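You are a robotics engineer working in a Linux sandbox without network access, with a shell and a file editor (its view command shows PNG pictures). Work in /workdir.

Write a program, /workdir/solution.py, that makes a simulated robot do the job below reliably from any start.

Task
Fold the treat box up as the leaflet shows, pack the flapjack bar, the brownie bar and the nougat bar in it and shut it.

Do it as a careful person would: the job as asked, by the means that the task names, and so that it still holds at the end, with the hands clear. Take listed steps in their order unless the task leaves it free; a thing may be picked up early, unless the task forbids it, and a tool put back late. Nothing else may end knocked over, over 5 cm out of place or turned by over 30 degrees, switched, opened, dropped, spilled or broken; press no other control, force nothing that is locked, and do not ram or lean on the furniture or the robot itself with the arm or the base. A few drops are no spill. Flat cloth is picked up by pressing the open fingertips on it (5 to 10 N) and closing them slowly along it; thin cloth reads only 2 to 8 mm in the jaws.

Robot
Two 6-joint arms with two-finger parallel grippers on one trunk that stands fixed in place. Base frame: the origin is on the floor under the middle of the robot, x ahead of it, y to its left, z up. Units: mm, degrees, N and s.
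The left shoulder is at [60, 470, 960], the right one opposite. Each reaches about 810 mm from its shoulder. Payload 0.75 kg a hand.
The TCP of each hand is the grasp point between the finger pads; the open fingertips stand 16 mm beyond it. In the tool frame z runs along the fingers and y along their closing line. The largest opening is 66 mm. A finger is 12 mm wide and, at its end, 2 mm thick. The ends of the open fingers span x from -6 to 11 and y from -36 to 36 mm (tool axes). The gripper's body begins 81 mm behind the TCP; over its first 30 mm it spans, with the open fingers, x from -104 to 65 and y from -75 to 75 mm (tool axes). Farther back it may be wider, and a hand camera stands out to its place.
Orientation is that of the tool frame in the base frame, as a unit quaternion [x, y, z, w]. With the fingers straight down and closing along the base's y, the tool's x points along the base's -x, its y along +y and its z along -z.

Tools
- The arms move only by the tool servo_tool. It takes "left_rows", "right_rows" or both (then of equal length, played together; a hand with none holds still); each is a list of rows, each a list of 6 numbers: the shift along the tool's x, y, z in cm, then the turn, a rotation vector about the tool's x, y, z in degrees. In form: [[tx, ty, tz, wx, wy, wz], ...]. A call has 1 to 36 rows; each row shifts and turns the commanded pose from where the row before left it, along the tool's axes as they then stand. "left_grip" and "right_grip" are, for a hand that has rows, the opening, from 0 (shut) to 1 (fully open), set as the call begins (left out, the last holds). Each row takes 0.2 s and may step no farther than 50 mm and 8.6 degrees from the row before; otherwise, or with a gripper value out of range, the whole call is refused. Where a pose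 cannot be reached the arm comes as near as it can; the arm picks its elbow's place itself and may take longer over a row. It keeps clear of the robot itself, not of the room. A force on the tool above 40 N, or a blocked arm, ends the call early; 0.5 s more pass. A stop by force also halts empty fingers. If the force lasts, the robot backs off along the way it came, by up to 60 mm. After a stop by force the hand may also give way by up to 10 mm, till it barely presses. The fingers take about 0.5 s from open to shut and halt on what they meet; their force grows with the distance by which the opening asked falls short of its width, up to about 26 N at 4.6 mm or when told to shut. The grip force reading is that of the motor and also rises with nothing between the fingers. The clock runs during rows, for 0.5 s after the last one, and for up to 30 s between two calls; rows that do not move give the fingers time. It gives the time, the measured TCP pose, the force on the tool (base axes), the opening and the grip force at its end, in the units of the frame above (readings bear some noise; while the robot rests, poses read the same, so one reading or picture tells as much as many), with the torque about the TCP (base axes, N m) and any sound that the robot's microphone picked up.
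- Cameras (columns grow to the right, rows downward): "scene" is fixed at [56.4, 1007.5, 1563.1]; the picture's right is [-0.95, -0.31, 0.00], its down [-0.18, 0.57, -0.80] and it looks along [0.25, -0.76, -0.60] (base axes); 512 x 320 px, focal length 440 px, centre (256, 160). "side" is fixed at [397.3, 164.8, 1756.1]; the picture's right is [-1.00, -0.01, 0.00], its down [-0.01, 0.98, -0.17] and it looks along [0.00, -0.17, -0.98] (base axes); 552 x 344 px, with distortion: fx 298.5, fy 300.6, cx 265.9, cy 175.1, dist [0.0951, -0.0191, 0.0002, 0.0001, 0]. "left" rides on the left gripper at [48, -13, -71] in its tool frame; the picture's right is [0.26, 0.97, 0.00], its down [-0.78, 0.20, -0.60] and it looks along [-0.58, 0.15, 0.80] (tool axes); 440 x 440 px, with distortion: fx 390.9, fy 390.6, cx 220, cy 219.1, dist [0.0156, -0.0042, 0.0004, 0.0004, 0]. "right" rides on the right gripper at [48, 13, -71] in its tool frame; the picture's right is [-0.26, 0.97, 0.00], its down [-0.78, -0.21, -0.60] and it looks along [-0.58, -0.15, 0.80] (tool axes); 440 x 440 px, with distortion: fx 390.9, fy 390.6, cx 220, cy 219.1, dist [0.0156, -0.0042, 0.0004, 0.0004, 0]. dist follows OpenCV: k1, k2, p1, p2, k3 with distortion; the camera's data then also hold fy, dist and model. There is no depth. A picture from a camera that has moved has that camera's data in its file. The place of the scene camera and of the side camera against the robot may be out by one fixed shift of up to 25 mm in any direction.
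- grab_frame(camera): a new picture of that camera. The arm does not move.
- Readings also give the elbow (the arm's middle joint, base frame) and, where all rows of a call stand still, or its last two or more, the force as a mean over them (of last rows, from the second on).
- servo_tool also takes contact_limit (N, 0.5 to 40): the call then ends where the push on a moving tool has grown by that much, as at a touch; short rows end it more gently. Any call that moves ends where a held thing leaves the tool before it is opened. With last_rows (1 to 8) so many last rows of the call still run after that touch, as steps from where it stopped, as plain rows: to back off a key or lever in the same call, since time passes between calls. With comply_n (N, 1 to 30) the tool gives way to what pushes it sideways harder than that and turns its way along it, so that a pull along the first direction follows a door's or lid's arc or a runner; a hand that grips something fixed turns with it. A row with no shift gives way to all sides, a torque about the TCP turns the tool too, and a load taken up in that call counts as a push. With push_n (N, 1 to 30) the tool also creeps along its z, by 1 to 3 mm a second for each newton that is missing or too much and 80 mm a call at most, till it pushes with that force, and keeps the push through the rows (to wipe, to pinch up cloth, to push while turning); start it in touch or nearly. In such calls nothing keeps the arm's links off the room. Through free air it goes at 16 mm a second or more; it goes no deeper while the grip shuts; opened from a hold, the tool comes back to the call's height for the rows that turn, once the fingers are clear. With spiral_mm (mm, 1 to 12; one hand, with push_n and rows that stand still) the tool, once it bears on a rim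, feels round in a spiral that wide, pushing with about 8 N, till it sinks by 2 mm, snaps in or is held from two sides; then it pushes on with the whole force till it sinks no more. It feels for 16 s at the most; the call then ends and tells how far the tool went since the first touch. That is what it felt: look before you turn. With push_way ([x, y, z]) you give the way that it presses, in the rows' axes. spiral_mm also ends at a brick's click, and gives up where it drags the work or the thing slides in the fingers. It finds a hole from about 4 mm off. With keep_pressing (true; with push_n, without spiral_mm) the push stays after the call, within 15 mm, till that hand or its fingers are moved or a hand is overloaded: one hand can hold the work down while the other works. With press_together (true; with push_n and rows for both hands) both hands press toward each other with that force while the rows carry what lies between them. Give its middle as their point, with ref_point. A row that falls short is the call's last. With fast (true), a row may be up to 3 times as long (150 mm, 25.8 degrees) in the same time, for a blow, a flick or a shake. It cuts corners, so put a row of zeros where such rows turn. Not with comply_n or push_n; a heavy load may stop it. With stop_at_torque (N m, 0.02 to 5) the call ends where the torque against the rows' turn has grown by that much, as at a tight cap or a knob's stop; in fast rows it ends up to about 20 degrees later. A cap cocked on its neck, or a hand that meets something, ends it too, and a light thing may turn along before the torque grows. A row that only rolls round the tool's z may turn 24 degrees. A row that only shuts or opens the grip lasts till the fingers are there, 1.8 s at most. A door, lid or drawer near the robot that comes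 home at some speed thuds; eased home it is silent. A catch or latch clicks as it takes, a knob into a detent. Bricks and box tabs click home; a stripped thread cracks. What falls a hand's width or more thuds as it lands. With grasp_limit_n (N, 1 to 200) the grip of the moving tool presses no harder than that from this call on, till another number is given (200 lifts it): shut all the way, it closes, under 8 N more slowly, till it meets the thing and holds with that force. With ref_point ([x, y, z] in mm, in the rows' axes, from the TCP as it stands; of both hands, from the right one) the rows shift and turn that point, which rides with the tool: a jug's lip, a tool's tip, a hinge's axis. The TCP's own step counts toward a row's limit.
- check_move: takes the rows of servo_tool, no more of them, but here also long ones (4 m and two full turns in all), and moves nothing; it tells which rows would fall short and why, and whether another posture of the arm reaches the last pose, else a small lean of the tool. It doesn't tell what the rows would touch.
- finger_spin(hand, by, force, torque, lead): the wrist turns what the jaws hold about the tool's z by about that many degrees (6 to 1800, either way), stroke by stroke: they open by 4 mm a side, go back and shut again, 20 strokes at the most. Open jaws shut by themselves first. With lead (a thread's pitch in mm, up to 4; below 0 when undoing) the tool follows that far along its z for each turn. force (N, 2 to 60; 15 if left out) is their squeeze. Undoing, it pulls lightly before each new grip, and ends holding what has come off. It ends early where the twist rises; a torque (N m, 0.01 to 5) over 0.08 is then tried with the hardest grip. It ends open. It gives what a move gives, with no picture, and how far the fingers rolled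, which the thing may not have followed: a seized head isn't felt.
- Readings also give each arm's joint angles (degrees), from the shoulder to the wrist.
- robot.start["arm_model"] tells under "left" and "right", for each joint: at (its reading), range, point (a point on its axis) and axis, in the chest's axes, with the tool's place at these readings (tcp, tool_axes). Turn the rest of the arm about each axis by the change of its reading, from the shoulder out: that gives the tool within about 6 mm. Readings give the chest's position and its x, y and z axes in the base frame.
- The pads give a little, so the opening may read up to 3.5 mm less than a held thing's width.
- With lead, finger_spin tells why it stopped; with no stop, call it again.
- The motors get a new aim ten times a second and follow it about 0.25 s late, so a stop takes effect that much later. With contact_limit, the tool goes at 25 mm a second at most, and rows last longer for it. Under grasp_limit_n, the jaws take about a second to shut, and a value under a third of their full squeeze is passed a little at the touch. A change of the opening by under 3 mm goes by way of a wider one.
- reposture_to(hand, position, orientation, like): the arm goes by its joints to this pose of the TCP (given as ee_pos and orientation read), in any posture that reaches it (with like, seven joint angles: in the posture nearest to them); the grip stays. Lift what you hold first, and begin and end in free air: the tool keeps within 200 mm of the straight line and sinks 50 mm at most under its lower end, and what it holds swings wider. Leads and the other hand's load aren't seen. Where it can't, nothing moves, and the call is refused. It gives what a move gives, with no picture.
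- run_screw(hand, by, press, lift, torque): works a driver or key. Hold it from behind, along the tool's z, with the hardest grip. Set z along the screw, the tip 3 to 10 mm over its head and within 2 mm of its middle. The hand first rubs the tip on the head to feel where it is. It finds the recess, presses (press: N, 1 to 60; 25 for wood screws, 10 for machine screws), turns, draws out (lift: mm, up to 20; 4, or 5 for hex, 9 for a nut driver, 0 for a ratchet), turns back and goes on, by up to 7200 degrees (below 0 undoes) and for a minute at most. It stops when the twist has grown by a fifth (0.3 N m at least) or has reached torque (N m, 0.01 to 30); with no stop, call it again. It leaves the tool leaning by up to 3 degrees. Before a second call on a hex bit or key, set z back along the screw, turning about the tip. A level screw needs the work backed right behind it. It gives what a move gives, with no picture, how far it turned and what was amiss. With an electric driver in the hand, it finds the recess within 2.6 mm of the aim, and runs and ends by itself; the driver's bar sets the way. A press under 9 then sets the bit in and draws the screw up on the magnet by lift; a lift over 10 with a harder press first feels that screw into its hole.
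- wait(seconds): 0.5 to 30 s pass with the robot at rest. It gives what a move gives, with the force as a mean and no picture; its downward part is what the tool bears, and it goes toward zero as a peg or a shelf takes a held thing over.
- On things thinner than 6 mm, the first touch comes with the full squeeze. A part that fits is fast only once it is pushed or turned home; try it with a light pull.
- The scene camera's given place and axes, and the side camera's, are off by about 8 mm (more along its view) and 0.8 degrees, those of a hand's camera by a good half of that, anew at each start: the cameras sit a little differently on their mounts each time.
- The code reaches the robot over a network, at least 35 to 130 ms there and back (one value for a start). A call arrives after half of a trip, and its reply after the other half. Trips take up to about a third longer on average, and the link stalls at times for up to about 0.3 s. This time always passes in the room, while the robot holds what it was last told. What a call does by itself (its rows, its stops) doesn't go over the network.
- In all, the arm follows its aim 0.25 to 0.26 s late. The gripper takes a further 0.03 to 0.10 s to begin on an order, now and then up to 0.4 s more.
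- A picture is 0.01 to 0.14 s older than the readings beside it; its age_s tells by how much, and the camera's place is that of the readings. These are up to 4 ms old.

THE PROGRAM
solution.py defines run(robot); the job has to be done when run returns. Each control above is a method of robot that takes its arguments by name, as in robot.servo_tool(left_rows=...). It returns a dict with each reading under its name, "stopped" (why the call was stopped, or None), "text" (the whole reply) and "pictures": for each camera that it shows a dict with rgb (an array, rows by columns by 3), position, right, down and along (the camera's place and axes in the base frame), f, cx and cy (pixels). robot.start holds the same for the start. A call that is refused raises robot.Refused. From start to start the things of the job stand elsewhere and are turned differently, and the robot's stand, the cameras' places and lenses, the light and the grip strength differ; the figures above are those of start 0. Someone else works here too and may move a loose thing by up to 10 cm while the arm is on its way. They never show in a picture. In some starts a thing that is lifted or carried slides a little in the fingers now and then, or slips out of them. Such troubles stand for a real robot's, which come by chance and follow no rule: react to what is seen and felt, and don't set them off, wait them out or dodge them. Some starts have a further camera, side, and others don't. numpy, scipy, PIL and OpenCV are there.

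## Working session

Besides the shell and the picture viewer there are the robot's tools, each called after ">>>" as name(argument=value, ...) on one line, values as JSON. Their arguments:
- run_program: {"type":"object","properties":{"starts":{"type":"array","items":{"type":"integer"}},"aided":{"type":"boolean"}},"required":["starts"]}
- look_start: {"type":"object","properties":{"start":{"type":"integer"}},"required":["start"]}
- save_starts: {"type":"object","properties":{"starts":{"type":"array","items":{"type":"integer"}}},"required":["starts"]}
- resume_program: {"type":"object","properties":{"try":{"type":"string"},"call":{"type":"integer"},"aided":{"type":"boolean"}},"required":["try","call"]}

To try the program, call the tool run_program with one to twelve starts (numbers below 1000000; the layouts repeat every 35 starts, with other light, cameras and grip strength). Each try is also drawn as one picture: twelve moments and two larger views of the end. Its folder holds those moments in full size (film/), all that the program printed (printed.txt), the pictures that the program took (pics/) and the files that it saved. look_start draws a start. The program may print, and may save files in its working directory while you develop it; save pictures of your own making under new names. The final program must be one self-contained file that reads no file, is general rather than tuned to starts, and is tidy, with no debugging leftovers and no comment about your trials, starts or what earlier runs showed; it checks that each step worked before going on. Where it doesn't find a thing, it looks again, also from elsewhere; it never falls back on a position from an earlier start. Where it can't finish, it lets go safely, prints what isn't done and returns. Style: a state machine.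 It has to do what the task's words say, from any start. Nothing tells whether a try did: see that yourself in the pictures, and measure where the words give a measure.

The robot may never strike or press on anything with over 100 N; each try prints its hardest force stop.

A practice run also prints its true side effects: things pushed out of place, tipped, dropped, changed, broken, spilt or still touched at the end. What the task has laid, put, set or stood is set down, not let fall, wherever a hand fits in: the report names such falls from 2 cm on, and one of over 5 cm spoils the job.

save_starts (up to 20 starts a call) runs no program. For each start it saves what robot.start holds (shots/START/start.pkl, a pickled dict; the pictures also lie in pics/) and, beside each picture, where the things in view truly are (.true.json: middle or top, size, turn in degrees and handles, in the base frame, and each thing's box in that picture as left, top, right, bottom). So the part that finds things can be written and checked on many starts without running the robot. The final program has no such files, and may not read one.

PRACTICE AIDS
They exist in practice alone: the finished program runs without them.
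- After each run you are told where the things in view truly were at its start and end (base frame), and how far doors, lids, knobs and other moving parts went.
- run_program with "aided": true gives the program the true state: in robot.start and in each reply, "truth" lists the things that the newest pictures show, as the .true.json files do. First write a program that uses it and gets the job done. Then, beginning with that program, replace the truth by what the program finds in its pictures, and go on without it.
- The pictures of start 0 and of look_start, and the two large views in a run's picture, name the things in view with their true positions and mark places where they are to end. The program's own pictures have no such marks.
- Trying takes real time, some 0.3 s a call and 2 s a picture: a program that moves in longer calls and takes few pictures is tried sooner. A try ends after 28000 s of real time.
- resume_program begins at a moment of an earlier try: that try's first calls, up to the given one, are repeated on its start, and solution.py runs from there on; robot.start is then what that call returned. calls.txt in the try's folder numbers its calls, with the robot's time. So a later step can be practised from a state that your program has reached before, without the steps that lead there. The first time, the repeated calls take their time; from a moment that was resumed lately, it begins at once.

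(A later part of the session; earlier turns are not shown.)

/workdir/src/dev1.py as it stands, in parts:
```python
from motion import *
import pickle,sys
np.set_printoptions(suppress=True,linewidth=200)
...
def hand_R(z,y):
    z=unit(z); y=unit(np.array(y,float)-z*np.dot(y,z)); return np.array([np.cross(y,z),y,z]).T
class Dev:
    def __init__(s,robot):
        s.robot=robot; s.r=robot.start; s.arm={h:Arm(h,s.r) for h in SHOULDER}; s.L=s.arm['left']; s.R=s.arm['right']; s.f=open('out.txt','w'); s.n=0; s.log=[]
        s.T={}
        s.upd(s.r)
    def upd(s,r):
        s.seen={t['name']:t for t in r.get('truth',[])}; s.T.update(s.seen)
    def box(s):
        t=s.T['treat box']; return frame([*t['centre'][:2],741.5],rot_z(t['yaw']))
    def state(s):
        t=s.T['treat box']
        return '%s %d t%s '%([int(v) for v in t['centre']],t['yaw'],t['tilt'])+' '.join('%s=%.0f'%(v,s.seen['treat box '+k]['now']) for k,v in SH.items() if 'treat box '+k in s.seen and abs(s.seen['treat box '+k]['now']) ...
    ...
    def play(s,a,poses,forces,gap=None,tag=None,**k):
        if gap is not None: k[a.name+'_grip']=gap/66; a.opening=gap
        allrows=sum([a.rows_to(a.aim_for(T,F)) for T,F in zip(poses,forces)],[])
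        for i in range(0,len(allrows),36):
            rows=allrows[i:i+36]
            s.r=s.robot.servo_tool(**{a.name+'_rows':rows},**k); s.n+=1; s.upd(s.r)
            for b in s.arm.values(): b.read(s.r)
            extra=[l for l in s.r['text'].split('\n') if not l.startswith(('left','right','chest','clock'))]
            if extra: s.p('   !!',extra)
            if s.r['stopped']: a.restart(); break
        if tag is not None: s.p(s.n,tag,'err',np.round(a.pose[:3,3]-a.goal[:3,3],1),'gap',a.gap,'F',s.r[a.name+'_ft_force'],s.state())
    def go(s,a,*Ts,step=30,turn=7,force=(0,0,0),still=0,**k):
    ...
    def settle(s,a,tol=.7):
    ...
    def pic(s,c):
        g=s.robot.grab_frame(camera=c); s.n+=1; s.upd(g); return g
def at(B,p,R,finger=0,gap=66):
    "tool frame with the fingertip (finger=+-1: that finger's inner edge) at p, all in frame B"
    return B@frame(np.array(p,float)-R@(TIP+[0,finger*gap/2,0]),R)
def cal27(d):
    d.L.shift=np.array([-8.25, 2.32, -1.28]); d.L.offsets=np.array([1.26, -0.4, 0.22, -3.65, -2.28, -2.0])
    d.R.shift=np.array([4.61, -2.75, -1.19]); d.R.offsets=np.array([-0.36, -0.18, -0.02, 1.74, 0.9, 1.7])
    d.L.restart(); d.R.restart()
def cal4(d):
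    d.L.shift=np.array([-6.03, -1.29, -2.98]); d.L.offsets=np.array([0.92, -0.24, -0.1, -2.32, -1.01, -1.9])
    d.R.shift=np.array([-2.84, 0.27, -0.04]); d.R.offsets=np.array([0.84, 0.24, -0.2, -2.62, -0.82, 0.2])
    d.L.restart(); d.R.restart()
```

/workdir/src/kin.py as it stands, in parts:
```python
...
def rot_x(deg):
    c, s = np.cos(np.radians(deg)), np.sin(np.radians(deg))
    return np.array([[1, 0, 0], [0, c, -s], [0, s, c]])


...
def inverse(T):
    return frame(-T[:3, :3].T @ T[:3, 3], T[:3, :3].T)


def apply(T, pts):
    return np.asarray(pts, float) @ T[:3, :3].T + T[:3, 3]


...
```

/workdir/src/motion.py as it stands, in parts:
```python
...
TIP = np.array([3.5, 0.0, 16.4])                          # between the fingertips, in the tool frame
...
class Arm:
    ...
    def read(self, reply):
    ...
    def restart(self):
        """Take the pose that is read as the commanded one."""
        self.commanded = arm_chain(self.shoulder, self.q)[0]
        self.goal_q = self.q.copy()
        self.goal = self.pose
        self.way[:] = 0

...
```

```bash
cd /workdir && cat runs/012_start4/out.txt | grep -v -e settled -e above | cut -c1-150; echo; cat runs/012_start27/out.txt | grep -v -e settled -e above| cut -c1-150
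```

```text
6 down err [1.5 1.2 5.6] gap 66.0 F [-5.1, -3.4, 4.8] [401, 48, 741] 4 t0 
7 press err [-0.4  0.6 -0.6] gap 66.0 F [-1.6, -3.3, 18.4] [401, 48, 741] 4 t0 
11 down err [-1.2  0.9 -0.5] gap 66.0 F [-3.8, -0.7, 4.2] [401, 48, 741] 4 t0 
12 in err [-2.8 -1.2 -0.4] gap 66.0 F [1.3, 6.8, -3.4] [401, 48, 741] 4 t0 
14 up err [-2.7 -1.4 -1.1] gap 66.0 F [1.7, 6.1, -6.1] [401, 48, 741] 4 t0 B=1 lid=2
    z 9.5
15 up err [-2.3 -3.4  1.1] gap 66.0 F [3.7, 3.4, -5.2] [401, 48, 741] 4 t0 B=4 lid=4
    z 30.5
22 down err [-1.6  1.2 -1.2] gap 65.3 F [-7.3, 2.5, 9.9] [401, 48, 741] 4 t0 
23 in err [-2.4 -2.3 -0.4] gap 66.0 F [1.5, 8.7, -0.1] [401, 47, 741] 4 t0 
25 up err [-2.  -2.8 -0.8] gap 66.0 F [2.0, 8.0, -7.0] [401, 47, 741] 4 t0 B=1 lid=2
    z 10.5
26 up err [-1.5 -4.9  1. ] gap 66.0 F [2.9, 6.9, -5.2] [401, 46, 741] 4 t0 B=4 lid=5
    z 30.5
31 down err [-1.4 -0.5 -0.8] gap 66.0 F [-6.1, 2.0, 6.7] [401, 46, 741] 4 t0 
32 in err [-2.1 -0.8 -1. ] gap 66.0 F [1.5, 8.3, 3.1] [401, 46, 741] 4 t0 
34 up err [-1.8 -1.4 -0.8] gap 66.0 F [2.7, 5.0, -5.0] [401, 46, 741] 4 t0 B=1 lid=2
    z 10.5
35 up err [-1.7 -3.2  0.2] gap 66.0 F [4.2, 4.5, -5.0] [401, 46, 741] 4 t0 B=4 lid=4
    z 29.5
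42 down err [-2.5  1.5 -1.1] gap 66.0 F [-2.4, 1.5, 4.1] [401, 46, 741] 4 t0 
43 in err [-2.  -0.5 -0.8] gap 66.0 F [-6.2, 5.6, 3.7] [401, 46, 741] 4 t0 
45 up err [-1.1 -1.4 -1.2] gap 66.0 F [-0.2, 1.3, -5.8] [401, 46, 741] 3 t0 B=1 lid=2
    z 10.5
46 up err [-0.2 -3.7  0.5] gap 66.0 F [-0.8, 1.6, -5.1] [401, 46, 741] 3 t0 
    z 0.5
53 down err [-1.   0.8 -0.6] gap 66.0 F [-0.6, 1.1, 3.7] [401, 46, 741] 3 t0 
54 in err [-1.9 -1.1 -1. ] gap 66.0 F [-7.6, 7.4, 4.0] [401, 46, 741] 3 t0 
56 up err [-2.1 -1.6 -1.2] gap 66.0 F [-2.3, 6.8, -6.2] [401, 46, 741] 3 t0 B=1 lid=2
    z 10.5
57 up err [-1.9 -3.2 -0.1] gap 66.0 F [-2.2, 3.2, -5.5] [401, 46, 741] 3 t0 B=4 lid=4
    z 29.5
63 down err [-0.8  0.9 -0.7] gap 66.0 F [-3.7, 1.1, 2.8] [401, 46, 741] 3 t0 
64 in err [-1.5 -1.2 -0.9] gap 66.0 F [-4.7, 2.9, 5.1] [401, 46, 741] 3 t0 
66 up err [-0.9 -1.9 -0.4] gap 66.0 F [-1.6, 2.4, -5.6] [401, 46, 741] 3 t0 B=1 lid=2
    z 10.5
67 up err [-1.8 -5.6  0.2] gap 66.0 F [-1.0, 1.2, -4.2] [401, 46, 741] 3 t0 
    z 0.5

7 down err [ 0.5 -0.3  2.2] gap 50.0 F [-8.5, -3.3, 5.1] [447, 51, 741] 0 t0 
8 press err [ 2.4  0.9 -0.1] gap 50.0 F [-2.1, -1.5, 16.6] [447, 51, 742] 0 t0 
11 in err [-3.1 -0.6 -0.7] gap 66.1 F [-7.9, 8.1, 5.7] [447, 51, 742] 0 t0 
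13 up err [ 0.7 -1.4 -4.6] gap 66.1 F [1.0, -7.3, -4.6] [447, 50, 744] 0 t2 R=2
    z 6.5
14 up err [ 8.5  3.5 -2.2] gap 66.1 F [0.1, -0.9, -3.6] [447, 50, 742] 0 t0 L=1
    z 0.5
19 in err [1.2 2.7 0.1] gap 66.1 F [-10.6, 10.9, 2.5] [448, 50, 742] 0 t0 L=1
21 up err [ 1.6  2.3 -2. ] gap 66.1 F [-4.4, -1.5, -5.4] [448, 50, 745] 0 t2 L=1 R=2 B=1
    z 8.5
22 up err [3.5 1.2 0.1] gap 66.1 F [-1.1, -4.6, -5.2] [449, 49, 754] 0 t7 L=1 R=7 B=2
    z 28.5
30 in err [ 5.1  3.8 -0.2] gap 30.4 F [-7.5, 10.1, 4.6] [453, 50, 742] 0 t0 L=1
32 up err [ 5.1  3.5 -2. ] gap 30.2 F [-2.8, 1.8, -5.5] [453, 49, 745] 0 t2 L=1 R=2
    z 9.5
33 up err [ 6.7  3.4 -0.9] gap 30.1 F [-0.5, 0.2, -3.8] [453, 50, 742] 0 t0 L=1
    z 0.5
40 in err [ 0.7  1.9 -0.4] gap 30.8 F [-9.4, 10.2, 3.2] [453, 50, 742] 0 t0 
42 up err [ 0.9  1.7 -4. ] gap 31.0 F [-3.9, -1.2, -4.9] [453, 50, 745] 0 t2 R=2
    z 7.5
43 up err [ 2.3  1.1 -2. ] gap 30.4 F [-4.0, -0.4, -5.5] [454, 49, 753] 0 t7 L=1 R=7 F=1 B=2
    z 26.5
51 in err [-0.2 -0.2  0.1] gap 30.2 F [-5.7, 6.8, 2.8] [453, 49, 742] 0 t0 L=1 F=1
53 up err [ 1.2  0.3 -2.5] gap 30.4 F [-1.8, -4.1, -5.3] [453, 49, 745] 0 t2 L=1 R=2 F=1
    z 8.5
54 up err [ 2.4  0.3 -2.9] gap 30.2 F [-2.1, -1.4, -4.5] [454, 49, 753] 0 t7 L=1 R=7 F=1 B=2
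    z 26.5
62 in err [ 1.2  2.2 -0.1] gap 30.8 F [-9.8, 9.9, 2.6] [453, 50, 742] 0 t0 L=1 F=1
64 up err [ 2.3  1.5 -1.1] gap 31.0 F [-4.4, -3.5, -5.3] [454, 49, 745] 0 t2 L=1 R=2 F=1
    z 9.5
65 up err [ 3.8  1.5 -0.5] gap 30.6 F [-4.9, 1.0, -5.1] [455, 49, 754] 0 t7 L=2 R=7 F=1 B=2
    z 27.5
73 in err [ 4.4  2.6 -0.5] gap 0.0 F [-7.1, 11.0, 3.5] [459, 48, 742] 0 t0 
75 up err [11.8  4.3 -0.4] gap 0.0 F [1.1, -1.1, -3.5] [459, 48, 742] 0 t0 LF=1
    z 0.5
76 up err [13.3  3.6  0.8] gap 0.0 F [-0.2, -2.2, -4.7] [459, 48, 742] 0 t0 LF=1
    z 0.5
84 in err [-1.6 -0.8  0.5] gap 30.1 F [-7.1, 8.5, 6.5] [459, 48, 742] 0 t0 LF=1
86 up err [8.6 5.1 0.8] gap 30.1 F [1.9, -8.1, -5.6] [459, 48, 742] 0 t0 LF=1
    z 0.5
87 up err [ 8.1  5.7 -0.3] gap 30.1 F [1.9, -8.5, -3.6] [459, 48, 742] 0 t0 LF=1
    z 0.5
```

```bash
cd /workdir && cat > solution.py <<'E'
import sys; sys.path.insert(0,'/workdir/src')
from dev1 import *
cs=lambda a:np.array([np.cos(np.radians(a)),np.sin(np.radians(a))])
def run(robot):
    d=Dev(robot); B=d.box(); L,R=d.L,d.R
    zz=lambda n:d.T['treat box '+n]['centre'][2]-741.5
    if B[0,3]>440:
        cal27(d)
        Rh=hand_R([.4,.6,-.7],[-1,0,0]); Rh=hand_R(Rh[:,2],np.cross([0,0,1],Rh[:,2]))
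        d.go(L,at(B,[-120,140,150],hand_R([0,0,-1],[0,1,0])))
        d.go(R,at(B,[-40,-40,120],Rh),at(B,[-55,0,20],Rh),tag='above'); d.settle(R)
        d.go(R,at(B,[-55,0,4.5],Rh),step=6,tag='down'); d.go(R,R.goal,force=[0,0,-26],tag='press')
        for lean,F,top in [(30,4,10),(30,4,20),(30,4,40)]:
            B=d.box()
            Rl=rot_x(-lean)@hand_R([0,0,-1],[0,1,0]); P=lambda y,z:at(B,[-123,y,z+2.3*np.sin(np.radians(lean))],Rl,1)
            d.go(L,P(146,25),tag='above %d %d'%(lean,F)); d.settle(L)
            d.go(L,P(143,-1.5),step=4,force=[0,0,-2],tag='down'); 
            d.go(L,P(138,-1.5),step=2,force=[0,-F,-2],tag='in'); d.pic('left')
            for a in range(5,top+1,5):
                d.go(L,P(*([83.2,-1.5]+55*cs(a))),step=3,tag='up %d'%a,force=[0,*(-F*cs(a))])
            d.go(L,P(*([83.2,-1.5]+65*cs(a))),tag='off',still=3)
        for a in (50,70,90,105,120):
            Rl=rot_x(-45)@hand_R([0,0,-1],[0,1,0]); P=lambda y,z:at(B,[-123,y,z],Rl,0)
            d.go(L,P(150,30),P(145,4),gap=0,step=10)
            d.go(L,*[P(*([83.2,0]+35*cs(b))) for b in range(10,a+1,5)],tag='push %d'%a,step=10); d.pic('scene')
            d.go(L,*[P(*([83.2,0]+35*cs(b))) for b in range(a,10,-10)],P(145,8),tag='back')
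        d.go(L,L.goal,still=30,tag='wait')
    else:
        cal4(d)
        Rh=hand_R([.4,.6,-.7],[-1,0,0]); Rh=hand_R(Rh[:,2],np.cross([0,0,1],Rh[:,2]))
        d.go(L,at(B,[0,330,150],hand_R([0,0,-1],[0,1,0])))
        d.go(R,at(B,[0,0,120],Rh),at(B,[0,30,20],Rh),tag='above'); d.settle(R)
        d.go(R,at(B,[0,30,4.5],Rh),step=6,tag='down'); d.go(R,R.goal,force=[0,0,-26],tag='press')
        for lean,F,top in [(30,4,20),(30,4,45)]:
            B=d.box()
            Rl=rot_x(-lean)@hand_R([0,0,-1],[0,1,0]); P=lambda y,z:at(B,[0,y,z+2.3*np.sin(np.radians(lean))],Rl,1)
            d.go(L,P(350,12),tag='above %d %d'%(lean,F)); d.settle(L)
            d.go(L,P(342,-1.5),step=4,force=[0,0,-2],tag='down'); 
            d.go(L,P(337,-1.5),step=2,force=[0,-F,-2],tag='in'); d.pic('left')
            for a in list(range(5,top+1,5))+list(range(top-5,-1,-5)):
                d.go(L,P(*([105,-1.5]+232*cs(a))),step=8,tag='up %d'%a,force=[0,*(-F*cs(a))])
E
```

```text
(no output)
```

>>> run_program(starts=[4,27], aided=true)

```text
start 4: the program ran to its end; ended at 59 s after 50 calls; force stops 0; side effects: treat box is still touched; treat box flap is still touched; picture: runs/013_start4/film.png
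truly, at the start (base frame, mm): treat box middle [401.0, 48.0, 741.0], turned 4.0 degrees; flapjack bar middle [337.0, -173.0, 752.0], turned 42.0 degrees; treat box inside top [401.0, 50.0, 743.0], turned 4.0 degrees; brownie bar middle [468.0, -188.0, 752.0], turned 67.0 degrees; nougat bar middle [657.0, -158.0, 749.0], turned 159.0 degrees; treat box left side middle [280.0, 40.0, 741.0], turned to 0.0 degrees (shut 90.0, open 0.0); treat box left back ear middle [273.0, 150.0, 741.0], turned to 0.0 degrees (shut 90.0, open 0.0); treat box back wall middle [394.0, 159.0, 741.0], turned to 0.0 degrees (shut 90.0, open 0.0); treat box inner wall middle [412.0, -116.0, 741.0], turned to -0.0 degrees (shut 90.0, open 0.0); treat box front wall middle [408.0, -62.0, 742.0], turned to 0.0 degrees (shut 90.0, open 0.0); treat box left front ear middle [288.0, -72.0, 741.0], turned to -0.0 degrees (shut 90.0, open 0.0); treat box wall top middle [410.0, -90.0, 742.0], turned to -0.0 degrees (shut 90.0, open 0.0); treat box left lid wing middle [276.0, 260.0, 741.0], turned to 0.0 degrees (shut 90.0, open 0.0); treat box lid middle [386.0, 264.0, 741.0], turned to 0.0 degrees (shut 90.0, open 0.0); treat box right side middle [521.0, 56.0, 741.0], turned to -0.0 degrees (shut 90.0, open 0.0); treat box right back ear middle [514.0, 166.0, 741.0], turned to 0.0 degrees (shut 90.0, open 0.0)
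truly, at the end (base frame, mm): treat box middle [401.0, 48.0, 741.0], turned 4.0 degrees; flapjack bar middle [337.0, -174.0, 752.0], turned 42.0 degrees; treat box inside top [401.0, 50.0, 743.0], turned 4.0 degrees; brownie bar middle [468.0, -189.0, 752.0], turned 67.0 degrees; nougat bar middle [657.0, -158.0, 749.0], turned 159.0 degrees; treat box lid flap middle [380.0, 365.0, 741.0], turned to -0.1 degrees (shut 90.0, open 0.0); treat box back wall middle [394.0, 159.0, 741.0], turned to 0.1 degrees (shut 90.0, open 0.0); treat box lid middle [387.0, 264.0, 741.0], turned to -0.0 degrees (shut 90.0, open 0.0); treat box left side middle [280.0, 40.0, 742.0], turned to 0.1 degrees (shut 90.0, open 0.0); treat box right side middle [521.0, 56.0, 742.0], turned to 0.0 degrees (shut 90.0, open 0.0); treat box front wall middle [408.0, -62.0, 741.0], turned to -0.0 degrees (shut 90.0, open 0.0); treat box left back ear middle [273.0, 150.0, 742.0], turned to 0.1 degrees (shut 90.0, open 0.0); treat box left lid wing middle [276.0, 260.0, 741.0], turned to 0.0 degrees (shut 90.0, open 0.0); treat box right lid wing middle [497.0, 275.0, 741.0], turned to -0.0 degrees (shut 90.0, open 0.0); treat box right back ear middle [514.0, 166.0, 742.0], turned to 0.1 degrees (shut 90.0, open 0.0); treat box wall top middle [410.0, -90.0, 742.0], turned to -0.0 degrees (shut 90.0, open 0.0)
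truly, parts that move: treat box left side turns from 90 (shut) to 0 (open) degrees: 0 at the start, 0 to 0.1 on the way, 0.1 at the end; treat box left back ear turns from 90 (shut) to 0 (open) degrees: 0 at the start, 0 to 0.1 on the way, 0.1 at the end; treat box back wall turns from 90 (shut) to 0 (open) degrees: 0 at the start, 0 to 0.1 on the way, 0.1 at the end; treat box inner wall turns from 90 (shut) to 0 (open) degrees: -0 at the start, -0 to -0 on the way, -0 at the end; treat box front wall turns from 90 (shut) to 0 (open) degrees: 0 at the start, 0 to 0 on the way, -0 at the end; treat box left front ear turns from 90 (shut) to 0 (open) degrees: -0 at the start, -0 to -0 on the way, -0 at the end; treat box wall top turns from 90 (shut) to 0 (open) degrees: -0 at the start, -0 to -0 on the way, -0 at the end; treat box left lid wing turns from 90 (shut) to 0 (open) degrees: 0 at the start, 0 to 0 on the way, 0 at the end

start 27: the program ran to its end; ended at 104 s after 67 calls; force stops 0; side effects: treat box is still touched; picture: runs/013_start27/film.png
truly, at the start (base frame, mm): treat box middle [447.0, 51.0, 741.0], turned 0.0 degrees; flapjack bar middle [320.0, -190.0, 750.0], turned -71.0 degrees; treat box inside top [447.0, 52.0, 743.0], turned 0.0 degrees; brownie bar middle [450.0, -221.0, 750.0], turned -124.0 degrees; nougat bar middle [565.0, -273.0, 749.0], turned -108.0 degrees; treat box left side middle [326.0, 51.0, 741.0], turned to 0.0 degrees (shut 90.0, open 0.0); treat box left front ear middle [325.0, -61.0, 741.0], turned to -0.0 degrees (shut 90.0, open 0.0); treat box front wall middle [446.0, -60.0, 741.0], turned to -0.0 degrees (shut 90.0, open 0.0); treat box wall top middle [446.0, -88.0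, 741.0], turned to -0.0 degrees (shut 90.0, open 0.0); treat box left back ear middle [327.0, 161.0, 741.0], turned to 0.0 degrees (shut 90.0, open 0.0); treat box inner wall middle [446.0, -114.0, 741.0], turned to 0.0 degrees (shut 90.0, open 0.0); treat box back wall middle [447.0, 161.0, 741.0], turned to -0.0 degrees (shut 90.0, open 0.0); treat box right side middle [567.0, 50.0, 741.0], turned to 0.0 degrees (shut 90.0, open 0.0); treat box right front ear middle [566.0, -63.0, 741.0], turned to -0.0 degrees (shut 90.0, open 0.0); treat box left lid wing middle [337.0, 271.0, 741.0], turned to 0.0 degrees (shut 90.0, open 0.0); treat box right back ear middle [568.0, 160.0, 741.0], turned to 0.0 degrees (shut 90.0, open 0.0)
truly, at the end (base frame, mm): treat box middle [447.0, 51.0, 741.0], turned 0.0 degrees; flapjack bar middle [320.0, -190.0, 750.0], turned -71.0 degrees; treat box inside top [447.0, 53.0, 743.0], turned 0.0 degrees; brownie bar middle [450.0, -221.0, 750.0], turned -124.0 degrees; nougat bar middle [565.0, -273.0, 749.0], turned -108.0 degrees; treat box left back ear middle [327.0, 162.0, 742.0], turned to 0.9 degrees (shut 90.0, open 0.0); treat box left side middle [326.0, 51.0, 741.0], turned to 0.1 degrees (shut 90.0, open 0.0); treat box left lid wing middle [337.0, 271.0, 741.0], turned to 0.0 degrees (shut 90.0, open 0.0); treat box front wall middle [447.0, -60.0, 742.0], turned to 0.0 degrees (shut 90.0, open 0.0); treat box left front ear middle [326.0, -61.0, 742.0], turned to 0.0 degrees (shut 90.0, open 0.0); treat box back wall middle [447.0, 162.0, 741.0], turned to 0.1 degrees (shut 90.0, open 0.0); treat box lid middle [448.0, 267.0, 742.0], turned to -0.1 degrees (shut 90.0, open 0.0); treat box wall top middle [447.0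, -87.0, 742.0], turned to -0.0 degrees (shut 90.0, open 0.0); treat box inner wall middle [446.0, -114.0, 742.0], turned to -0.0 degrees (shut 90.0, open 0.0); treat box right side middle [568.0, 51.0, 742.0], turned to 0.0 degrees (shut 90.0, open 0.0); treat box lid flap middle [448.0, 368.0, 742.0], turned to -0.0 degrees (shut 90.0, open 0.0)
truly, parts that move: treat box left side turns from 90 (shut) to 0 (open) degrees: 0 at the start, 0 to 0.1 on the way, 0.1 at the end; treat box left front ear turns from 90 (shut) to 0 (open) degrees: -0 at the start, -0 to -0 on the way, 0 at the end; treat box front wall turns from 90 (shut) to 0 (open) degrees: -0 at the start, -0 to -0 on the way, 0 at the end; treat box wall top turns from 90 (shut) to 0 (open) degrees: -0 at the start, -0 to -0 on the way, -0 at the end; treat box left back ear turns from 90 (shut) to 0 (open) degrees: 0 at the start, 0 to 3.9 on the way, 0.9 at the end; treat box inner wall turns from 90 (shut) to 0 (open) degrees: 0 at the start, 0 to 0 on the way, -0 at the end; treat box back wall turns from 90 (shut) to 0 (open) degrees: -0 at the start, -0 to 0.1 on the way, 0.1 at the end; treat box right side turns from 90 (shut) to 0 (open) degrees: 0 at the start, 0 to 0 on the way, 0 at the end
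```

```bash
cd /workdir && for s in 4 27; do cat runs/013_start$s/out.txt | grep -v -e settled -e above | sed 's/gap [0-9.]* //' | cut -c1-150; echo; done
```

```text
7 down err [1.7 1.  5.9] F [-3.7, -3.5, 4.9] [401, 48, 741] 4 t0 
8 press err [-0.4  0.8 -0.5] F [-1.2, -2.6, 18.9] [401, 48, 741] 4 t0 
14 down err [-0.8  0.1 -0.2] F [-5.2, 0.1, 4.1] [401, 48, 741] 4 t0 
15 in err [-0.6 -0.7 -0.5] F [-5.9, 3.8, 3.1] [401, 48, 741] 4 t0 
17 up 5 err [ 1.3 -5.7  1.6] F [1.9, -0.6, -5.3] [401, 48, 741] 4 t0 
18 up 10 err [-1.  -4.4  1.1] F [-0.8, 0.1, -5.2] [401, 48, 741] 4 t0 
19 up 15 err [-1.7 -4.2  0.3] F [-1.8, 0.9, -4.7] [401, 48, 741] 4 t0 
20 up 20 err [-1.6 -3.4  0.1] F [-1.7, 0.5, -5.9] [401, 48, 741] 4 t0 
21 up 15 err [-2.4 -4.4  0.1] F [1.6, -0.2, 1.7] [401, 48, 741] 4 t0 
22 up 10 err [-2.2 -4.9  0.4] F [1.6, -0.9, 2.6] [401, 48, 741] 4 t0 
23 up 5 err [-2.1 -5.   0. ] F [1.3, -0.5, 2.5] [401, 48, 741] 4 t0 
24 up 0 err [-3.  -5.8  1.9] F [-5.2, 0.0, 7.4] [401, 48, 741] 4 t0 
30 down err [-1.6  0.4 -0.7] F [-4.5, 1.0, 3.0] [401, 48, 741] 4 t0 
31 in err [-1.8 -1.  -0.8] F [-5.0, 4.1, 2.2] [401, 48, 741] 4 t0 
33 up 5 err [-2.  -5.5  0.9] F [-1.7, 0.3, -5.0] [401, 48, 741] 4 t0 
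34 up 10 err [-1.3 -4.1  0.7] F [0.2, 1.1, -4.9] [401, 48, 741] 4 t0 
35 up 15 err [-2.  -4.2  0.4] F [-1.1, -0.2, -5.6] [401, 48, 741] 4 t0 
36 up 20 err [-2.3 -3.1 -0.2] F [-2.0, 1.1, -4.3] [401, 48, 741] 4 t0 
37 up 25 err [-2.5 -2.8 -0.5] F [-1.0, 0.5, -4.8] [401, 48, 741] 4 t0 
38 up 30 err [-2.4 -1.9 -0.2] F [-0.1, 0.9, -3.9] [401, 48, 741] 4 t0 
39 up 35 err [-2.4 -0.9 -1.1] F [-0.8, 0.1, -4.5] [401, 48, 741] 4 t0 
40 up 40 err [-2.7 -0.1 -0.7] F [-1.1, 0.4, -4.9] [401, 48, 741] 4 t0 
41 up 45 err [-2.2  0.4 -1.7] F [0.0, 0.0, -4.6] [401, 48, 741] 4 t0 
42 up 40 err [-2.5 -0.5 -1.3] F [1.4, -0.6, 3.6] [401, 48, 741] 4 t0 
43 up 35 err [-2.7 -1.4 -1.5] F [0.2, -1.7, 2.9] [401, 48, 741] 4 t0 
44 up 30 err [-2.6 -2.5 -0.5] F [1.6, -1.2, 2.7] [401, 48, 741] 4 t0 
45 up 25 err [-3.5 -2.8 -0.7] F [1.3, -0.1, 3.1] [401, 48, 741] 4 t0 
46 up 20 err [-3.  -3.8 -0.3] F [1.5, -1.2, 3.3] [401, 48, 741] 4 t0 
47 up 15 err [-3.6 -4.6  0.3] F [1.8, -0.7, 2.9] [401, 48, 741] 4 t0 
48 up 10 err [-2.8 -5.3  0.8] F [1.9, -0.4, 3.2] [401, 48, 741] 4 t0 
49 up 5 err [-3.1 -5.2  0.1] F [-0.1, -1.1, 3.4] [401, 48, 741] 4 t0 
50 up 0 err [-4.9 -5.7  1.9] F [-6.1, 0.4, 8.6] [401, 48, 741] 4 t0 

7 down err [1.6 0.4 0.6] F [-4.7, -4.9, 4.9] [447, 51, 741] 0 t0 
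8 press err [ 2.  -0.6 -0.8] F [-3.5, -4.7, 20.7] [447, 51, 741] 0 t0 
11 down err [1.5 0.5 0.1] F [-6.0, 8.8, 11.7] [447, 51, 741] 0 t0 
12 in err [ 2.2  5.4 -0.1] F [-9.9, 16.8, 15.9] [447, 51, 741] 0 t0 
14 up 5 err [ 1.7  0.3 -3.2] F [2.1, 3.5, -5.6] [447, 51, 741] 0 t0 LB=1
15 up 10 err [-1.2 -5.8 -0.5] F [-0.4, 2.1, -5.3] [447, 51, 741] 0 t0 LB=1
16 off err [ 2.3 -2.  -1.5] F [4.9, -4.8, -3.4] [447, 51, 741] 0 t0 LB=1
22 down err [-1.1  0.3  0.6] F [-3.7, 2.8, 3.2] [447, 51, 741] 0 t0 LB=1
23 in err [-2.7  0.5 -0.1] F [-5.0, 8.1, 4.1] [447, 51, 741] 0 t0 
25 up 5 err [-0.5 -0.2 -0.9] F [1.6, 4.6, -5.9] [447, 51, 741] 0 t0 LB=4
26 up 10 err [-2.5 -6.2  2.5] F [-0.6, 1.0, -5.4] [447, 51, 741] 0 t0 LB=1
27 up 15 err [-2.2 -4.7  2.4] F [-0.6, 1.8, -5.1] [447, 51, 741] 0 t0 LB=1
28 up 20 err [-2.4 -4.1  2.3] F [-0.8, 1.9, -4.8] [447, 51, 741] 0 t0 LB=1
29 off err [ 0.5 -1.5  1.8] F [4.0, -4.9, -4.8] [447, 51, 741] 0 t0 LB=1
35 down err [-1.6  1.5  0.1] F [-3.6, 3.9, 3.6] [447, 51, 741] 0 t0 LB=1
36 in err [-2.5  0.6 -0.3] F [-5.9, 9.2, 8.0] [447, 51, 741] 0 t0 
38 up 5 err [-1.  -0.  -1.1] F [0.8, 2.7, -5.2] [447, 51, 741] 0 t0 LB=4
39 up 10 err [-1.3 -3.3  2.1] F [0.0, 0.4, -4.6] [447, 51, 741] 0 t0 LB=1
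40 up 15 err [-1.9 -3.   0.6] F [-0.1, 1.2, -4.2] [447, 51, 741] 0 t0 LB=1
41 up 20 err [-3.1 -4.   0. ] F [-1.4, 1.3, -4.7] [447, 51, 741] 0 t0 LB=1
42 up 25 err [-2.4 -4.3 -0.3] F [-1.4, 1.5, -4.0] [447, 51, 741] 0 t0 LB=1
43 up 30 err [-2.5 -2.4  0.3] F [-0.2, 1.6, -3.6] [447, 51, 741] 0 t0 LB=1
44 up 35 err [-3.3 -2.4 -0. ] F [-0.6, 1.1, -5.1] [447, 51, 741] 0 t0 LB=1
45 up 40 err [-3.4 -1.9 -1.1] F [-1.3, 1.1, -4.8] [447, 51, 741] 0 t0 LB=1
46 off err [-0.8 -0.5  1.1] F [4.0, -4.3, -5.2] [447, 51, 741] 0 t0 LB=1
48 push 50 err [ 0.2 -0.4  1.5] F [-2.2, 1.1, -4.8] [447, 51, 741] 0 t0 LB=1
50 back err [ 1.7 -2.7  5.4] F [3.5, -2.7, -5.7] [447, 51, 741] 0 t0 LB=1
52 push 70 err [-0.6 -1.4  2.2] F [-0.6, 1.7, -4.0] [447, 51, 741] 0 t0 LB=1
54 back err [ 1.2 -3.9  2.9] F [4.7, -2.2, -6.0] [447, 51, 741] 0 t0 LB=1
56 push 90 err [-0.2 -1.5  1.6] F [-4.9, 3.9, 2.3] [447, 51, 741] 0 t0 LB=1
58 back err [-0.6 -3.9  3.6] F [3.5, -1.7, -4.4] [447, 51, 741] 0 t0 LB=1
60 push 105 err [-0.2  0.3  0.8] F [-3.5, 3.2, 3.1] [447, 51, 741] 0 t0 LB=1
62 back err [-0.6 -2.8  1.9] F [3.3, -3.1, -5.8] [447, 51, 741] 0 t0 LB=1
64 push 120 err [-0.7  1.3  0.2] F [-4.0, 3.9, 2.8] [447, 51, 741] 0 t0 LB=1
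66 back err [ 3.  -3.3  4.6] F [3.3, -1.6, -1.4] [447, 51, 741] 0 t0 LB=1
67 wait err [ 1.9 -2.9  4.5] F [2.1, -1.1, -0.6] [447, 51, 741] 0 t0 LB=1
```

```bash
cd /workdir && cat > solution.py <<'E'
import sys; sys.path.insert(0,'/workdir/src')
from dev1 import *
cs=lambda a:np.array([np.cos(np.radians(a)),np.sin(np.radians(a))])
def run(robot):
    d=Dev(robot); B=d.box(); L,R=d.L,d.R
    now=lambda n:d.T['treat box '+n]['now']
    s27=B[0,3]>440
    (cal27 if s27 else cal4)(d)
    Rh=hand_R([.4,.6,-.7],[-1,0,0]); Rh=hand_R(Rh[:,2],np.cross([0,0,1],Rh[:,2]))
    d.go(L,at(B,[-120,140,150],hand_R([0,0,-1],[0,1,0])))
    d.go(R,at(B,[-40,-40,120],Rh),at(B,[-85,0,20],Rh),tag='above'); d.settle(R)
    d.go(R,at(B,[-85,0,4.5],Rh),step=6,tag='down'); d.go(R,R.goal,force=[0,0,-30],tag='press')
    for lean,F,N in ([(10,4,2),(10,8,2),(10,13,2),(30,8,2),(58,8,2),(58,13,2)] if s27 else [(15,8,20),(30,8,20),(45,10,20),(58,12,20),(25,13,25)]):
        B=d.box()
        Rl=rot_x(-lean)@hand_R([0,0,-1],[0,1,0]); P=lambda y,z:at(B,[-123,y,z+2.3*np.sin(np.radians(lean))],Rl,1)
        d.go(L,P(146,25)); d.go(L,P(130,25),P(130,1.5),step=8); d.go(L,L.goal,force=[0,0,-8]); d.go(L,P(130,15),P(148,25))
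        d.settle(L); d.p('== lean',lean,'F',F,'N',N)
        d.go(L,P(143,-1.5),step=4,force=[0,0,-2]); 
        d.go(L,P(138,-1.5),step=2,force=[0,-4,-1]); d.go(R,R.goal,force=[0,F/2,-30]); d.go(L,L.goal,force=[0,-F,-N]); 
        if N>5: d.go(L,L.goal,force=[0,-F-8,-N])
        d.pic('left')
        def log(t):
            p=apply(inverse(B)@L.pose,TIP+[0,33,0]); a=now('left back ear')
            d.p('%s y%.1f z%.1f ear %.1f (%.1f mm) side %.1f F'%(t,p[1],p[2],a,55*np.sin(np.radians(a)),now('left side')),d.r['left_ft_force'][1:]); return a
        log('in'); top=0
        for a in (0,2,4,4,7,10,15,20,30):
            d.go(L,P(*([83.2,-1.5]+55*cs(a))),step=3,force=[0,*(-F*cs(a))],still=2); b=log(a)
            if b<top-1 or (a>6 and b<1.2): break
            top=max(top,b)
E
```

```text
(no output)
```

>>> run_program(starts=[4,27], aided=true)

```text
start 4: the program crashed; ended at 2 s after 1 calls; force stops 0; side effects: none; picture: runs/014_start4/film.png
truly, at the start (base frame, mm): treat box middle [401.0, 48.0, 741.0], turned 4.0 degrees; flapjack bar middle [337.0, -173.0, 752.0], turned 42.0 degrees; treat box inside top [401.0, 50.0, 743.0], turned 4.0 degrees; brownie bar middle [468.0, -188.0, 752.0], turned 67.0 degrees; nougat bar middle [657.0, -158.0, 749.0], turned 159.0 degrees; treat box left side middle [280.0, 40.0, 741.0], turned to 0.0 degrees (shut 90.0, open 0.0); treat box left back ear middle [273.0, 150.0, 741.0], turned to 0.0 degrees (shut 90.0, open 0.0); treat box back wall middle [394.0, 159.0, 741.0], turned to 0.0 degrees (shut 90.0, open 0.0); treat box inner wall middle [412.0, -116.0, 741.0], turned to -0.0 degrees (shut 90.0, open 0.0); treat box front wall middle [408.0, -62.0, 742.0], turned to 0.0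 degrees (shut 90.0, open 0.0); treat box left front ear middle [288.0, -72.0, 741.0], turned to -0.0 degrees (shut 90.0, open 0.0); treat box wall top middle [410.0, -90.0, 742.0], turned to -0.0 degrees (shut 90.0, open 0.0); treat box left lid wing middle [276.0, 260.0, 741.0], turned to 0.0 degrees (shut 90.0, open 0.0); treat box lid middle [386.0, 264.0, 741.0], turned to 0.0 degrees (shut 90.0, open 0.0); treat box right side middle [521.0, 56.0, 741.0], turned to -0.0 degrees (shut 90.0, open 0.0); treat box right back ear middle [514.0, 166.0, 741.0], turned to 0.0 degrees (shut 90.0, open 0.0)
truly, at the end (base frame, mm): treat box middle [401.0, 48.0, 741.0], turned 4.0 degrees; flapjack bar middle [337.0, -173.0, 752.0], turned 42.0 degrees; treat box inside top [401.0, 50.0, 743.0], turned 4.0 degrees; brownie bar middle [468.0, -188.0, 752.0], turned 67.0 degrees; nougat bar middle [657.0, -158.0, 749.0], turned 159.0 degrees; treat box left back ear middle [273.0, 150.0, 741.0], turned to 0.0 degrees (shut 90.0, open 0.0); treat box left lid wing middle [276.0, 260.0, 741.0], turned to 0.0 degrees (shut 90.0, open 0.0); treat box back wall middle [394.0, 159.0, 741.0], turned to 0.0 degrees (shut 90.0, open 0.0); treat box lid middle [386.0, 264.0, 741.0], turned to 0.0 degrees (shut 90.0, open 0.0); treat box left side middle [280.0, 40.0, 741.0], turned to 0.0 degrees (shut 90.0, open 0.0); treat box lid flap middle [380.0, 365.0, 741.0], turned to 0.0 degrees (shut 90.0, open 0.0); treat box right back ear middle [514.0, 166.0, 741.0], turned to 0.0 degrees (shut 90.0, open 0.0); treat box right lid wing middle [497.0, 275.0, 741.0], turned to 0.0 degrees (shut 90.0, open 0.0); treat box left front ear middle [288.0, -72.0, 741.0], turned to -0.0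 degrees (shut 90.0, open 0.0); treat box right side middle [521.0, 56.0, 741.0], turned to -0.0 degrees (shut 90.0, open 0.0); treat box front wall middle [408.0, -62.0, 742.0], turned to 0.0 degrees (shut 90.0, open 0.0)
truly, parts that move: treat box left side turns from 90 (shut) to 0 (open) degrees: 0 at the start, 0 to 0 on the way, 0 at the end; treat box left back ear turns from 90 (shut) to 0 (open) degrees: 0 at the start, 0 to 0 on the way, 0 at the end; treat box back wall turns from 90 (shut) to 0 (open) degrees: 0 at the start, 0 to 0 on the way, 0 at the end; treat box inner wall turns from 90 (shut) to 0 (open) degrees: -0 at the start, -0 to -0 on the way, -0 at the end; treat box front wall turns from 90 (shut) to 0 (open) degrees: 0 at the start, 0 to 0 on the way, 0 at the end; treat box left front ear turns from 90 (shut) to 0 (open) degrees: -0 at the start, -0 to -0 on the way, -0 at the end; treat box wall top turns from 90 (shut) to 0 (open) degrees: -0 at the start, -0 to -0 on the way, -0 at the end; treat box left lid wing turns from 90 (shut) to 0 (open) degrees: 0 at the start, 0 to 0 on the way, 0 at the end
Traceback (most recent call last):
  File "solution.py", line 11, in run
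    d.go(R,at(B,[-40,-40,120],Rh),at(B,[-85,0,20],Rh),tag='above'); d.settle(R)
    ~~~~^^^^^^^^^^^^^^^^^^^^^^^^^^^^^^^^^^^^^^^^^^^^^^^^^^^^^^^^^^
  File "/workdir/src/dev1.py", line 39, in go
    s.play(a,poses,[F0+(F1-F0)*min(1,(i+1)/n) for i in range(len(poses))],**k)
    ~~~~~~^^^^^^^^^^^^^^^^^^^^^^^^^^^^^^^^^^^^^^^^^^^^^^^^^^^^^^^^^^^^^^^^^^^^
  File "/workdir/src/dev1.py", line 22, in play
    allrows=sum([a.rows_to(a.aim_for(T,F)) for T,F in zip(poses,forces)],[])
                           ~~~~~~~~~^^^^^
  File "/workdir/src/motion.py", line 70, in aim_for
    raise Trouble('the %s arm cannot reach %s' % (self.name, np.round(T[:3, 3])))
motion.Trouble: the right arm cannot reach [335.  16. 825.]

start 27: the program ran to its end; ended at 157 s after 132 calls; force stops 0; side effects: treat box is still touched; treat box left side is still touched; treat box left back ear is still touched; picture: runs/014_start27/film.png
truly, at the start (base frame, mm): treat box middle [447.0, 51.0, 741.0], turned 0.0 degrees; flapjack bar middle [320.0, -190.0, 750.0], turned -71.0 degrees; treat box inside top [447.0, 52.0, 743.0], turned 0.0 degrees; brownie bar middle [450.0, -221.0, 750.0], turned -124.0 degrees; nougat bar middle [565.0, -273.0, 749.0], turned -108.0 degrees; treat box left side middle [326.0, 51.0, 741.0], turned to 0.0 degrees (shut 90.0, open 0.0); treat box left front ear middle [325.0, -61.0, 741.0], turned to -0.0 degrees (shut 90.0, open 0.0); treat box front wall middle [446.0, -60.0, 741.0], turned to -0.0 degrees (shut 90.0, open 0.0); treat box wall top middle [446.0, -88.0, 741.0], turned to -0.0 degrees (shut 90.0, open 0.0); treat box left back ear middle [327.0, 161.0, 741.0], turned to 0.0 degrees (shut 90.0, open 0.0); treat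 box inner wall middle [446.0, -114.0, 741.0], turned to 0.0 degrees (shut 90.0, open 0.0); treat box back wall middle [447.0, 161.0, 741.0], turned to -0.0 degrees (shut 90.0, open 0.0); treat box right side middle [567.0, 50.0, 741.0], turned to 0.0 degrees (shut 90.0, open 0.0); treat box right front ear middle [566.0, -63.0, 741.0], turned to -0.0 degrees (shut 90.0, open 0.0); treat box left lid wing middle [337.0, 271.0, 741.0], turned to 0.0 degrees (shut 90.0, open 0.0); treat box right back ear middle [568.0, 160.0, 741.0], turned to 0.0 degrees (shut 90.0, open 0.0)
truly, at the end (base frame, mm): treat box middle [447.0, 50.0, 741.0], turned 0.0 degrees; flapjack bar middle [320.0, -190.0, 750.0], turned -71.0 degrees; treat box inside top [447.0, 52.0, 743.0], turned 0.0 degrees; brownie bar middle [450.0, -221.0, 750.0], turned -124.0 degrees; nougat bar middle [565.0, -273.0, 749.0], turned -108.0 degrees; treat box left side middle [326.0, 51.0, 741.0], turned to -0.0 degrees (shut 90.0, open 0.0); treat box left back ear middle [327.0, 155.0, 758.0], turned to 38.4 degrees (shut 90.0, open 0.0); treat box left front ear middle [325.0, -61.0, 742.0], turned to 0.1 degrees (shut 90.0, open 0.0); treat box left lid wing middle [338.0, 270.0, 742.0], turned to -0.1 degrees (shut 90.0, open 0.0); treat box front wall middle [446.0, -61.0, 742.0], turned to 0.0 degrees (shut 90.0, open 0.0); treat box back wall middle [448.0, 161.0, 742.0], turned to 0.1 degrees (shut 90.0, open 0.0); treat box wall top middle [446.0, -88.0, 742.0], turned to -0.0 degrees (shut 90.0, open 0.0); treat box lid middle [448.0, 266.0, 742.0], turned to -0.0 degrees (shut 90.0, open 0.0); treat box inner wall middle [446.0, -115.0, 742.0], turned to -0.0 degrees (shut 90.0, open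 0.0); treat box right side middle [567.0, 49.0, 742.0], turned to -0.0 degrees (shut 90.0, open 0.0); treat box right front ear middle [566.0, -63.0, 742.0], turned to -0.0 degrees (shut 90.0, open 0.0)
truly, parts that move: treat box left side turns from 90 (shut) to 0 (open) degrees: 0 at the start, 0 to 0 on the way, -0 at the end; treat box left front ear turns from 90 (shut) to 0 (open) degrees: -0 at the start, -0 to 0.1 on the way, 0.1 at the end; treat box front wall turns from 90 (shut) to 0 (open) degrees: -0 at the start, -0 to -0 on the way, 0 at the end; treat box wall top turns from 90 (shut) to 0 (open) degrees: -0 at the start, -0 to -0 on the way, -0 at the end; treat box left back ear turns from 90 (shut) to 0 (open) degrees: 0 at the start, 0 to 48 on the way, 38.4 at the end; treat box inner wall turns from 90 (shut) to 0 (open) degrees: 0 at the start, 0 to 0 on the way, -0 at the end; treat box back wall turns from 90 (shut) to 0 (open) degrees: -0 at the start, -0 to 0.1 on the way, 0.1 at the end; treat box right side turns from 90 (shut) to 0 (open) degrees: 0 at the start, 0 to 0 on the way, -0 at the end
```

```bash
cd /workdir && for s in 27 4; do cat runs/014_start$s/out.txt | grep -v -e settled -e above | sed 's/gap [0-9.]* //' | cut -c1-150; echo; done
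```

```text
7 down err [-0.1  1.   0.3] F [-4.5, -3.3, 6.0] [447, 51, 741] 0 t0 
8 press err [ 1.6  0.2 -1. ] F [-1.6, -4.3, 23.0] [447, 51, 741] 0 t0 
== lean 10 F 4 N 2
in y139.0 z-1.0 ear 0.1 (0.1 mm) side -0.0 F [7.3, 2.4]
0 y139.0 z-1.0 ear 0.1 (0.1 mm) side -0.0 F [6.8, 1.1]
2 y138.9 z2.1 ear 3.6 (3.5 mm) side -0.0 F [0.6, -4.8]
4 y138.8 z4.1 ear 5.8 (5.6 mm) side -0.0 F [4.7, -5.5]
4 y138.7 z4.6 ear 6.0 (5.7 mm) side -0.0 F [3.1, -4.3]
7 y135.8 z8.8 ear 0.9 (0.9 mm) side -0.0 F [2.1, -5.2]
== lean 10 F 8 N 2
in y139.2 z-1.6 ear 0.0 (0.0 mm) side -0.0 F [13.1, 5.1]
0 y138.8 z-1.6 ear 0.0 (0.0 mm) side -0.0 F [13.3, 3.3]
2 y138.6 z-1.6 ear 0.1 (0.1 mm) side -0.0 F [7.6, -4.5]
4 y138.8 z-1.1 ear 0.7 (0.7 mm) side -0.0 F [7.2, -5.8]
4 y138.6 z-0.6 ear 1.1 (1.1 mm) side -0.0 F [6.7, -6.1]
7 y138.5 z2.1 ear 3.8 (3.6 mm) side -0.0 F [7.8, -5.8]
10 y138.2 z5.7 ear 7.9 (7.6 mm) side -0.0 F [7.9, -4.2]
15 y137.2 z11.2 ear 13.8 (13.1 mm) side -0.0 F [8.0, -3.3]
20 y135.9 z16.1 ear 18.7 (17.6 mm) side -0.0 F [9.9, -3.3]
30 y132.3 z24.5 ear 28.2 (26.0 mm) side -0.0 F [9.6, -1.9]
== lean 10 F 13 N 2
in y138.5 z-1.7 ear 6.0 (5.7 mm) side -0.0 F [20.3, 9.1]
0 y138.5 z-1.7 ear 6.0 (5.7 mm) side -0.0 F [17.1, 6.8]
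2 y138.4 z-1.7 ear 6.2 (5.9 mm) side -0.0 F [12.5, -2.5]
4 y138.5 z-0.6 ear 7.3 (7.0 mm) side -0.0 F [10.9, -3.7]
4 y138.4 z-0.5 ear 7.5 (7.2 mm) side -0.0 F [12.1, -3.1]
7 y137.9 z1.3 ear 9.3 (8.9 mm) side -0.0 F [11.6, -3.2]
10 y137.2 z6.6 ear 14.9 (14.1 mm) side -0.0 F [12.2, -1.9]
15 y135.7 z11.0 ear 19.7 (18.5 mm) side -0.0 F [10.6, -2.0]
20 y133.6 z16.4 ear 25.8 (23.9 mm) side -0.0 F [10.8, -1.8]
30 y118.7 z26.0 ear 48.0 (40.9 mm) side -0.0 F [1.2, -3.4]
== lean 30 F 8 N 2
in y132.8 z-0.6 ear 10.5 (10.0 mm) side -0.0 F [7.2, 8.5]
0 y129.7 z-0.4 ear 13.8 (13.1 mm) side -0.0 F [2.8, 0.6]
2 y128.0 z3.3 ear 18.2 (17.2 mm) side -0.0 F [0.6, -5.2]
4 y127.6 z4.9 ear 19.8 (18.6 mm) side -0.0 F [0.0, -5.4]
4 y127.5 z5.0 ear 20.2 (19.0 mm) side -0.0 F [0.6, -4.4]
7 y127.5 z7.4 ear 22.2 (20.8 mm) side -0.0 F [1.2, -4.4]
10 y126.7 z10.8 ear 25.4 (23.6 mm) side -0.0 F [0.4, -3.5]
15 y126.1 z14.2 ear 28.2 (26.0 mm) side -0.0 F [0.5, -4.7]
20 y126.4 z18.6 ear 31.6 (28.8 mm) side -0.0 F [1.3, -5.7]
30 y124.2 z25.1 ear 37.9 (33.8 mm) side -0.0 F [1.8, -5.2]
== lean 58 F 8 N 2
in y129.2 z1.0 ear 9.4 (9.0 mm) side -0.0 F [1.3, 3.6]
0 y128.4 z1.9 ear 9.4 (9.0 mm) side -0.0 F [-0.4, 1.3]
2 y127.9 z5.8 ear 13.1 (12.5 mm) side -0.0 F [-1.3, -6.6]
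4 y128.6 z6.6 ear 13.9 (13.2 mm) side -0.0 F [-1.7, -5.7]
4 y128.5 z6.7 ear 14.0 (13.3 mm) side -0.0 F [-0.9, -6.4]
7 y128.7 z10.0 ear 17.2 (16.3 mm) side -0.0 F [-1.4, -6.6]
10 y128.6 z11.9 ear 19.2 (18.1 mm) side -0.0 F [-1.9, -5.7]
15 y128.4 z16.4 ear 23.3 (21.8 mm) side -0.0 F [-1.9, -7.0]
20 y128.0 z19.6 ear 26.4 (24.5 mm) side -0.0 F [-0.6, -7.2]
30 y125.9 z26.0 ear 33.1 (30.0 mm) side -0.0 F [1.4, -5.1]
== lean 58 F 13 N 2
in y125.5 z3.3 ear 11.7 (11.2 mm) side -0.0 F [2.7, 3.2]
0 y124.0 z4.8 ear 13.8 (13.1 mm) side -0.0 F [2.1, 3.0]
2 y122.9 z8.1 ear 17.3 (16.4 mm) side -0.0 F [-0.6, -5.9]
4 y122.3 z10.8 ear 20.5 (19.3 mm) side -0.0 F [-1.1, -6.2]
4 y122.4 z10.8 ear 20.5 (19.3 mm) side -0.0 F [-1.1, -6.2]
7 y122.7 z12.5 ear 22.1 (20.7 mm) side -0.0 F [-0.8, -5.9]
10 y123.2 z14.2 ear 23.9 (22.3 mm) side -0.0 F [-0.1, -6.7]
15 y122.9 z18.8 ear 28.2 (26.0 mm) side -0.0 F [-1.8, -6.4]
20 y122.0 z21.0 ear 30.8 (28.2 mm) side -0.0 F [-1.4, -6.8]
30 y121.7 z27.9 ear 38.4 (34.2 mm) side -0.0 F [-0.1, -6.4]
```

```bash
cd /workdir && python3 - <<'E'
s=open('src/dev1.py').read()
s=s.replace("def __init__(s,robot):","def __init__(s,robot,resume=None):")
s=s.replace("        s.T={}\n","        s.T={}; s.states={}\n        if resume:\n            s.arm,s.T=pickle.load(open('/workdir/runs/%s/state.pkl'%resume[0],'rb'))[resume[1]]; s.n=resume[1]; s.L=s.arm['left']; s.R=s.arm['right']\n")
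s=s.replace("            if s.r['stopped']: a.restart(); break","            if s.r['stopped']: a.restart(); break\n            s.states[s.n]=copy.deepcopy((s.arm,s.T)); pickle.dump(s.states,open('state.pkl','wb'))")
s=s.replace("import pickle,sys","import pickle,sys,copy")
open('src/dev1.py','w').write(s)
E
cat > solution.py <<'E'
import sys; sys.path.insert(0,'/workdir/src')
from dev1 import *
cs=lambda a:np.array([np.cos(np.radians(a)),np.sin(np.radians(a))])
def run(robot):
    d=Dev(robot); B=d.box(); L,R=d.L,d.R
    now=lambda n:d.T['treat box '+n]['now']
    cal27(d)
    Rh=hand_R([.4,.6,-.7],[-1,0,0]); Rh=hand_R(Rh[:,2],np.cross([0,0,1],Rh[:,2]))
    d.go(L,at(B,[-120,140,150],hand_R([0,0,-1],[0,1,0])))
    d.go(R,at(B,[-40,-40,120],Rh),at(B,[-85,-30,20],Rh),tag='above'); d.settle(R)
    d.go(R,at(B,[-85,-30,4.5],Rh),step=6,tag='down'); d.go(R,R.goal,force=[0,0,-30],tag='press')
    lean,F=10,8
    def P(y,z,lean=10): return at(B,[-123,y,z+2.3*np.sin(np.radians(lean))],rot_x(-lean)@hand_R([0,0,-1],[0,1,0]),1)
    d.go(L,P(146,25)); d.settle(L)
    d.go(L,P(143,-1.5),step=4,force=[0,0,-4]); 
    d.go(L,P(138,-1.5),step=2,force=[0,-F,-3]); d.pic('left')
    def log(t):
        p=apply(inverse(B)@L.pose,TIP+[0,33,0]); a=now('left back ear')
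        d.p(d.n,'%s y%.1f z%.1f ear %.1f side %.1f F'%(t,p[1],p[2],a,now('left side')),d.r['left_ft_force'][1:]); return a
    A=np.arange(0,21,2)
    d.play(L,[P(*([83.2,-1.5]+55*cs(a))) for a in A],[[0,*(-F*cs(a))] for a in A]); log('lift')
    d.go(L,P(150,2),step=4,still=3); log('free')
    for top,hold in [(30,0),(30,10),(50,0),(70,0),(70,0),(70,20),(90,0),(110,0),(130,0),(150,0),(150,10)]:
        d.go(L,P(142,0,45)); d.go(L,P(133,1,45),step=4)
        d.go(L,*[P(*([83.2,0]+42*cs(a)),45) for a in range(10,top+1,10)]); log('push %d'%top)
        if hold: d.r=robot.wait(seconds=hold); d.n+=1; d.upd(d.r); log('held')
        d.go(L,*[P(*([83.2,0]+45*cs(a)),45) for a in range(top,9,-10)],P(147,3,45),still=2); log('   free')
        if hold: d.r=robot.wait(seconds=20); d.n+=1; d.upd(d.r); log('   later')
E
```

```text
(no output)
```

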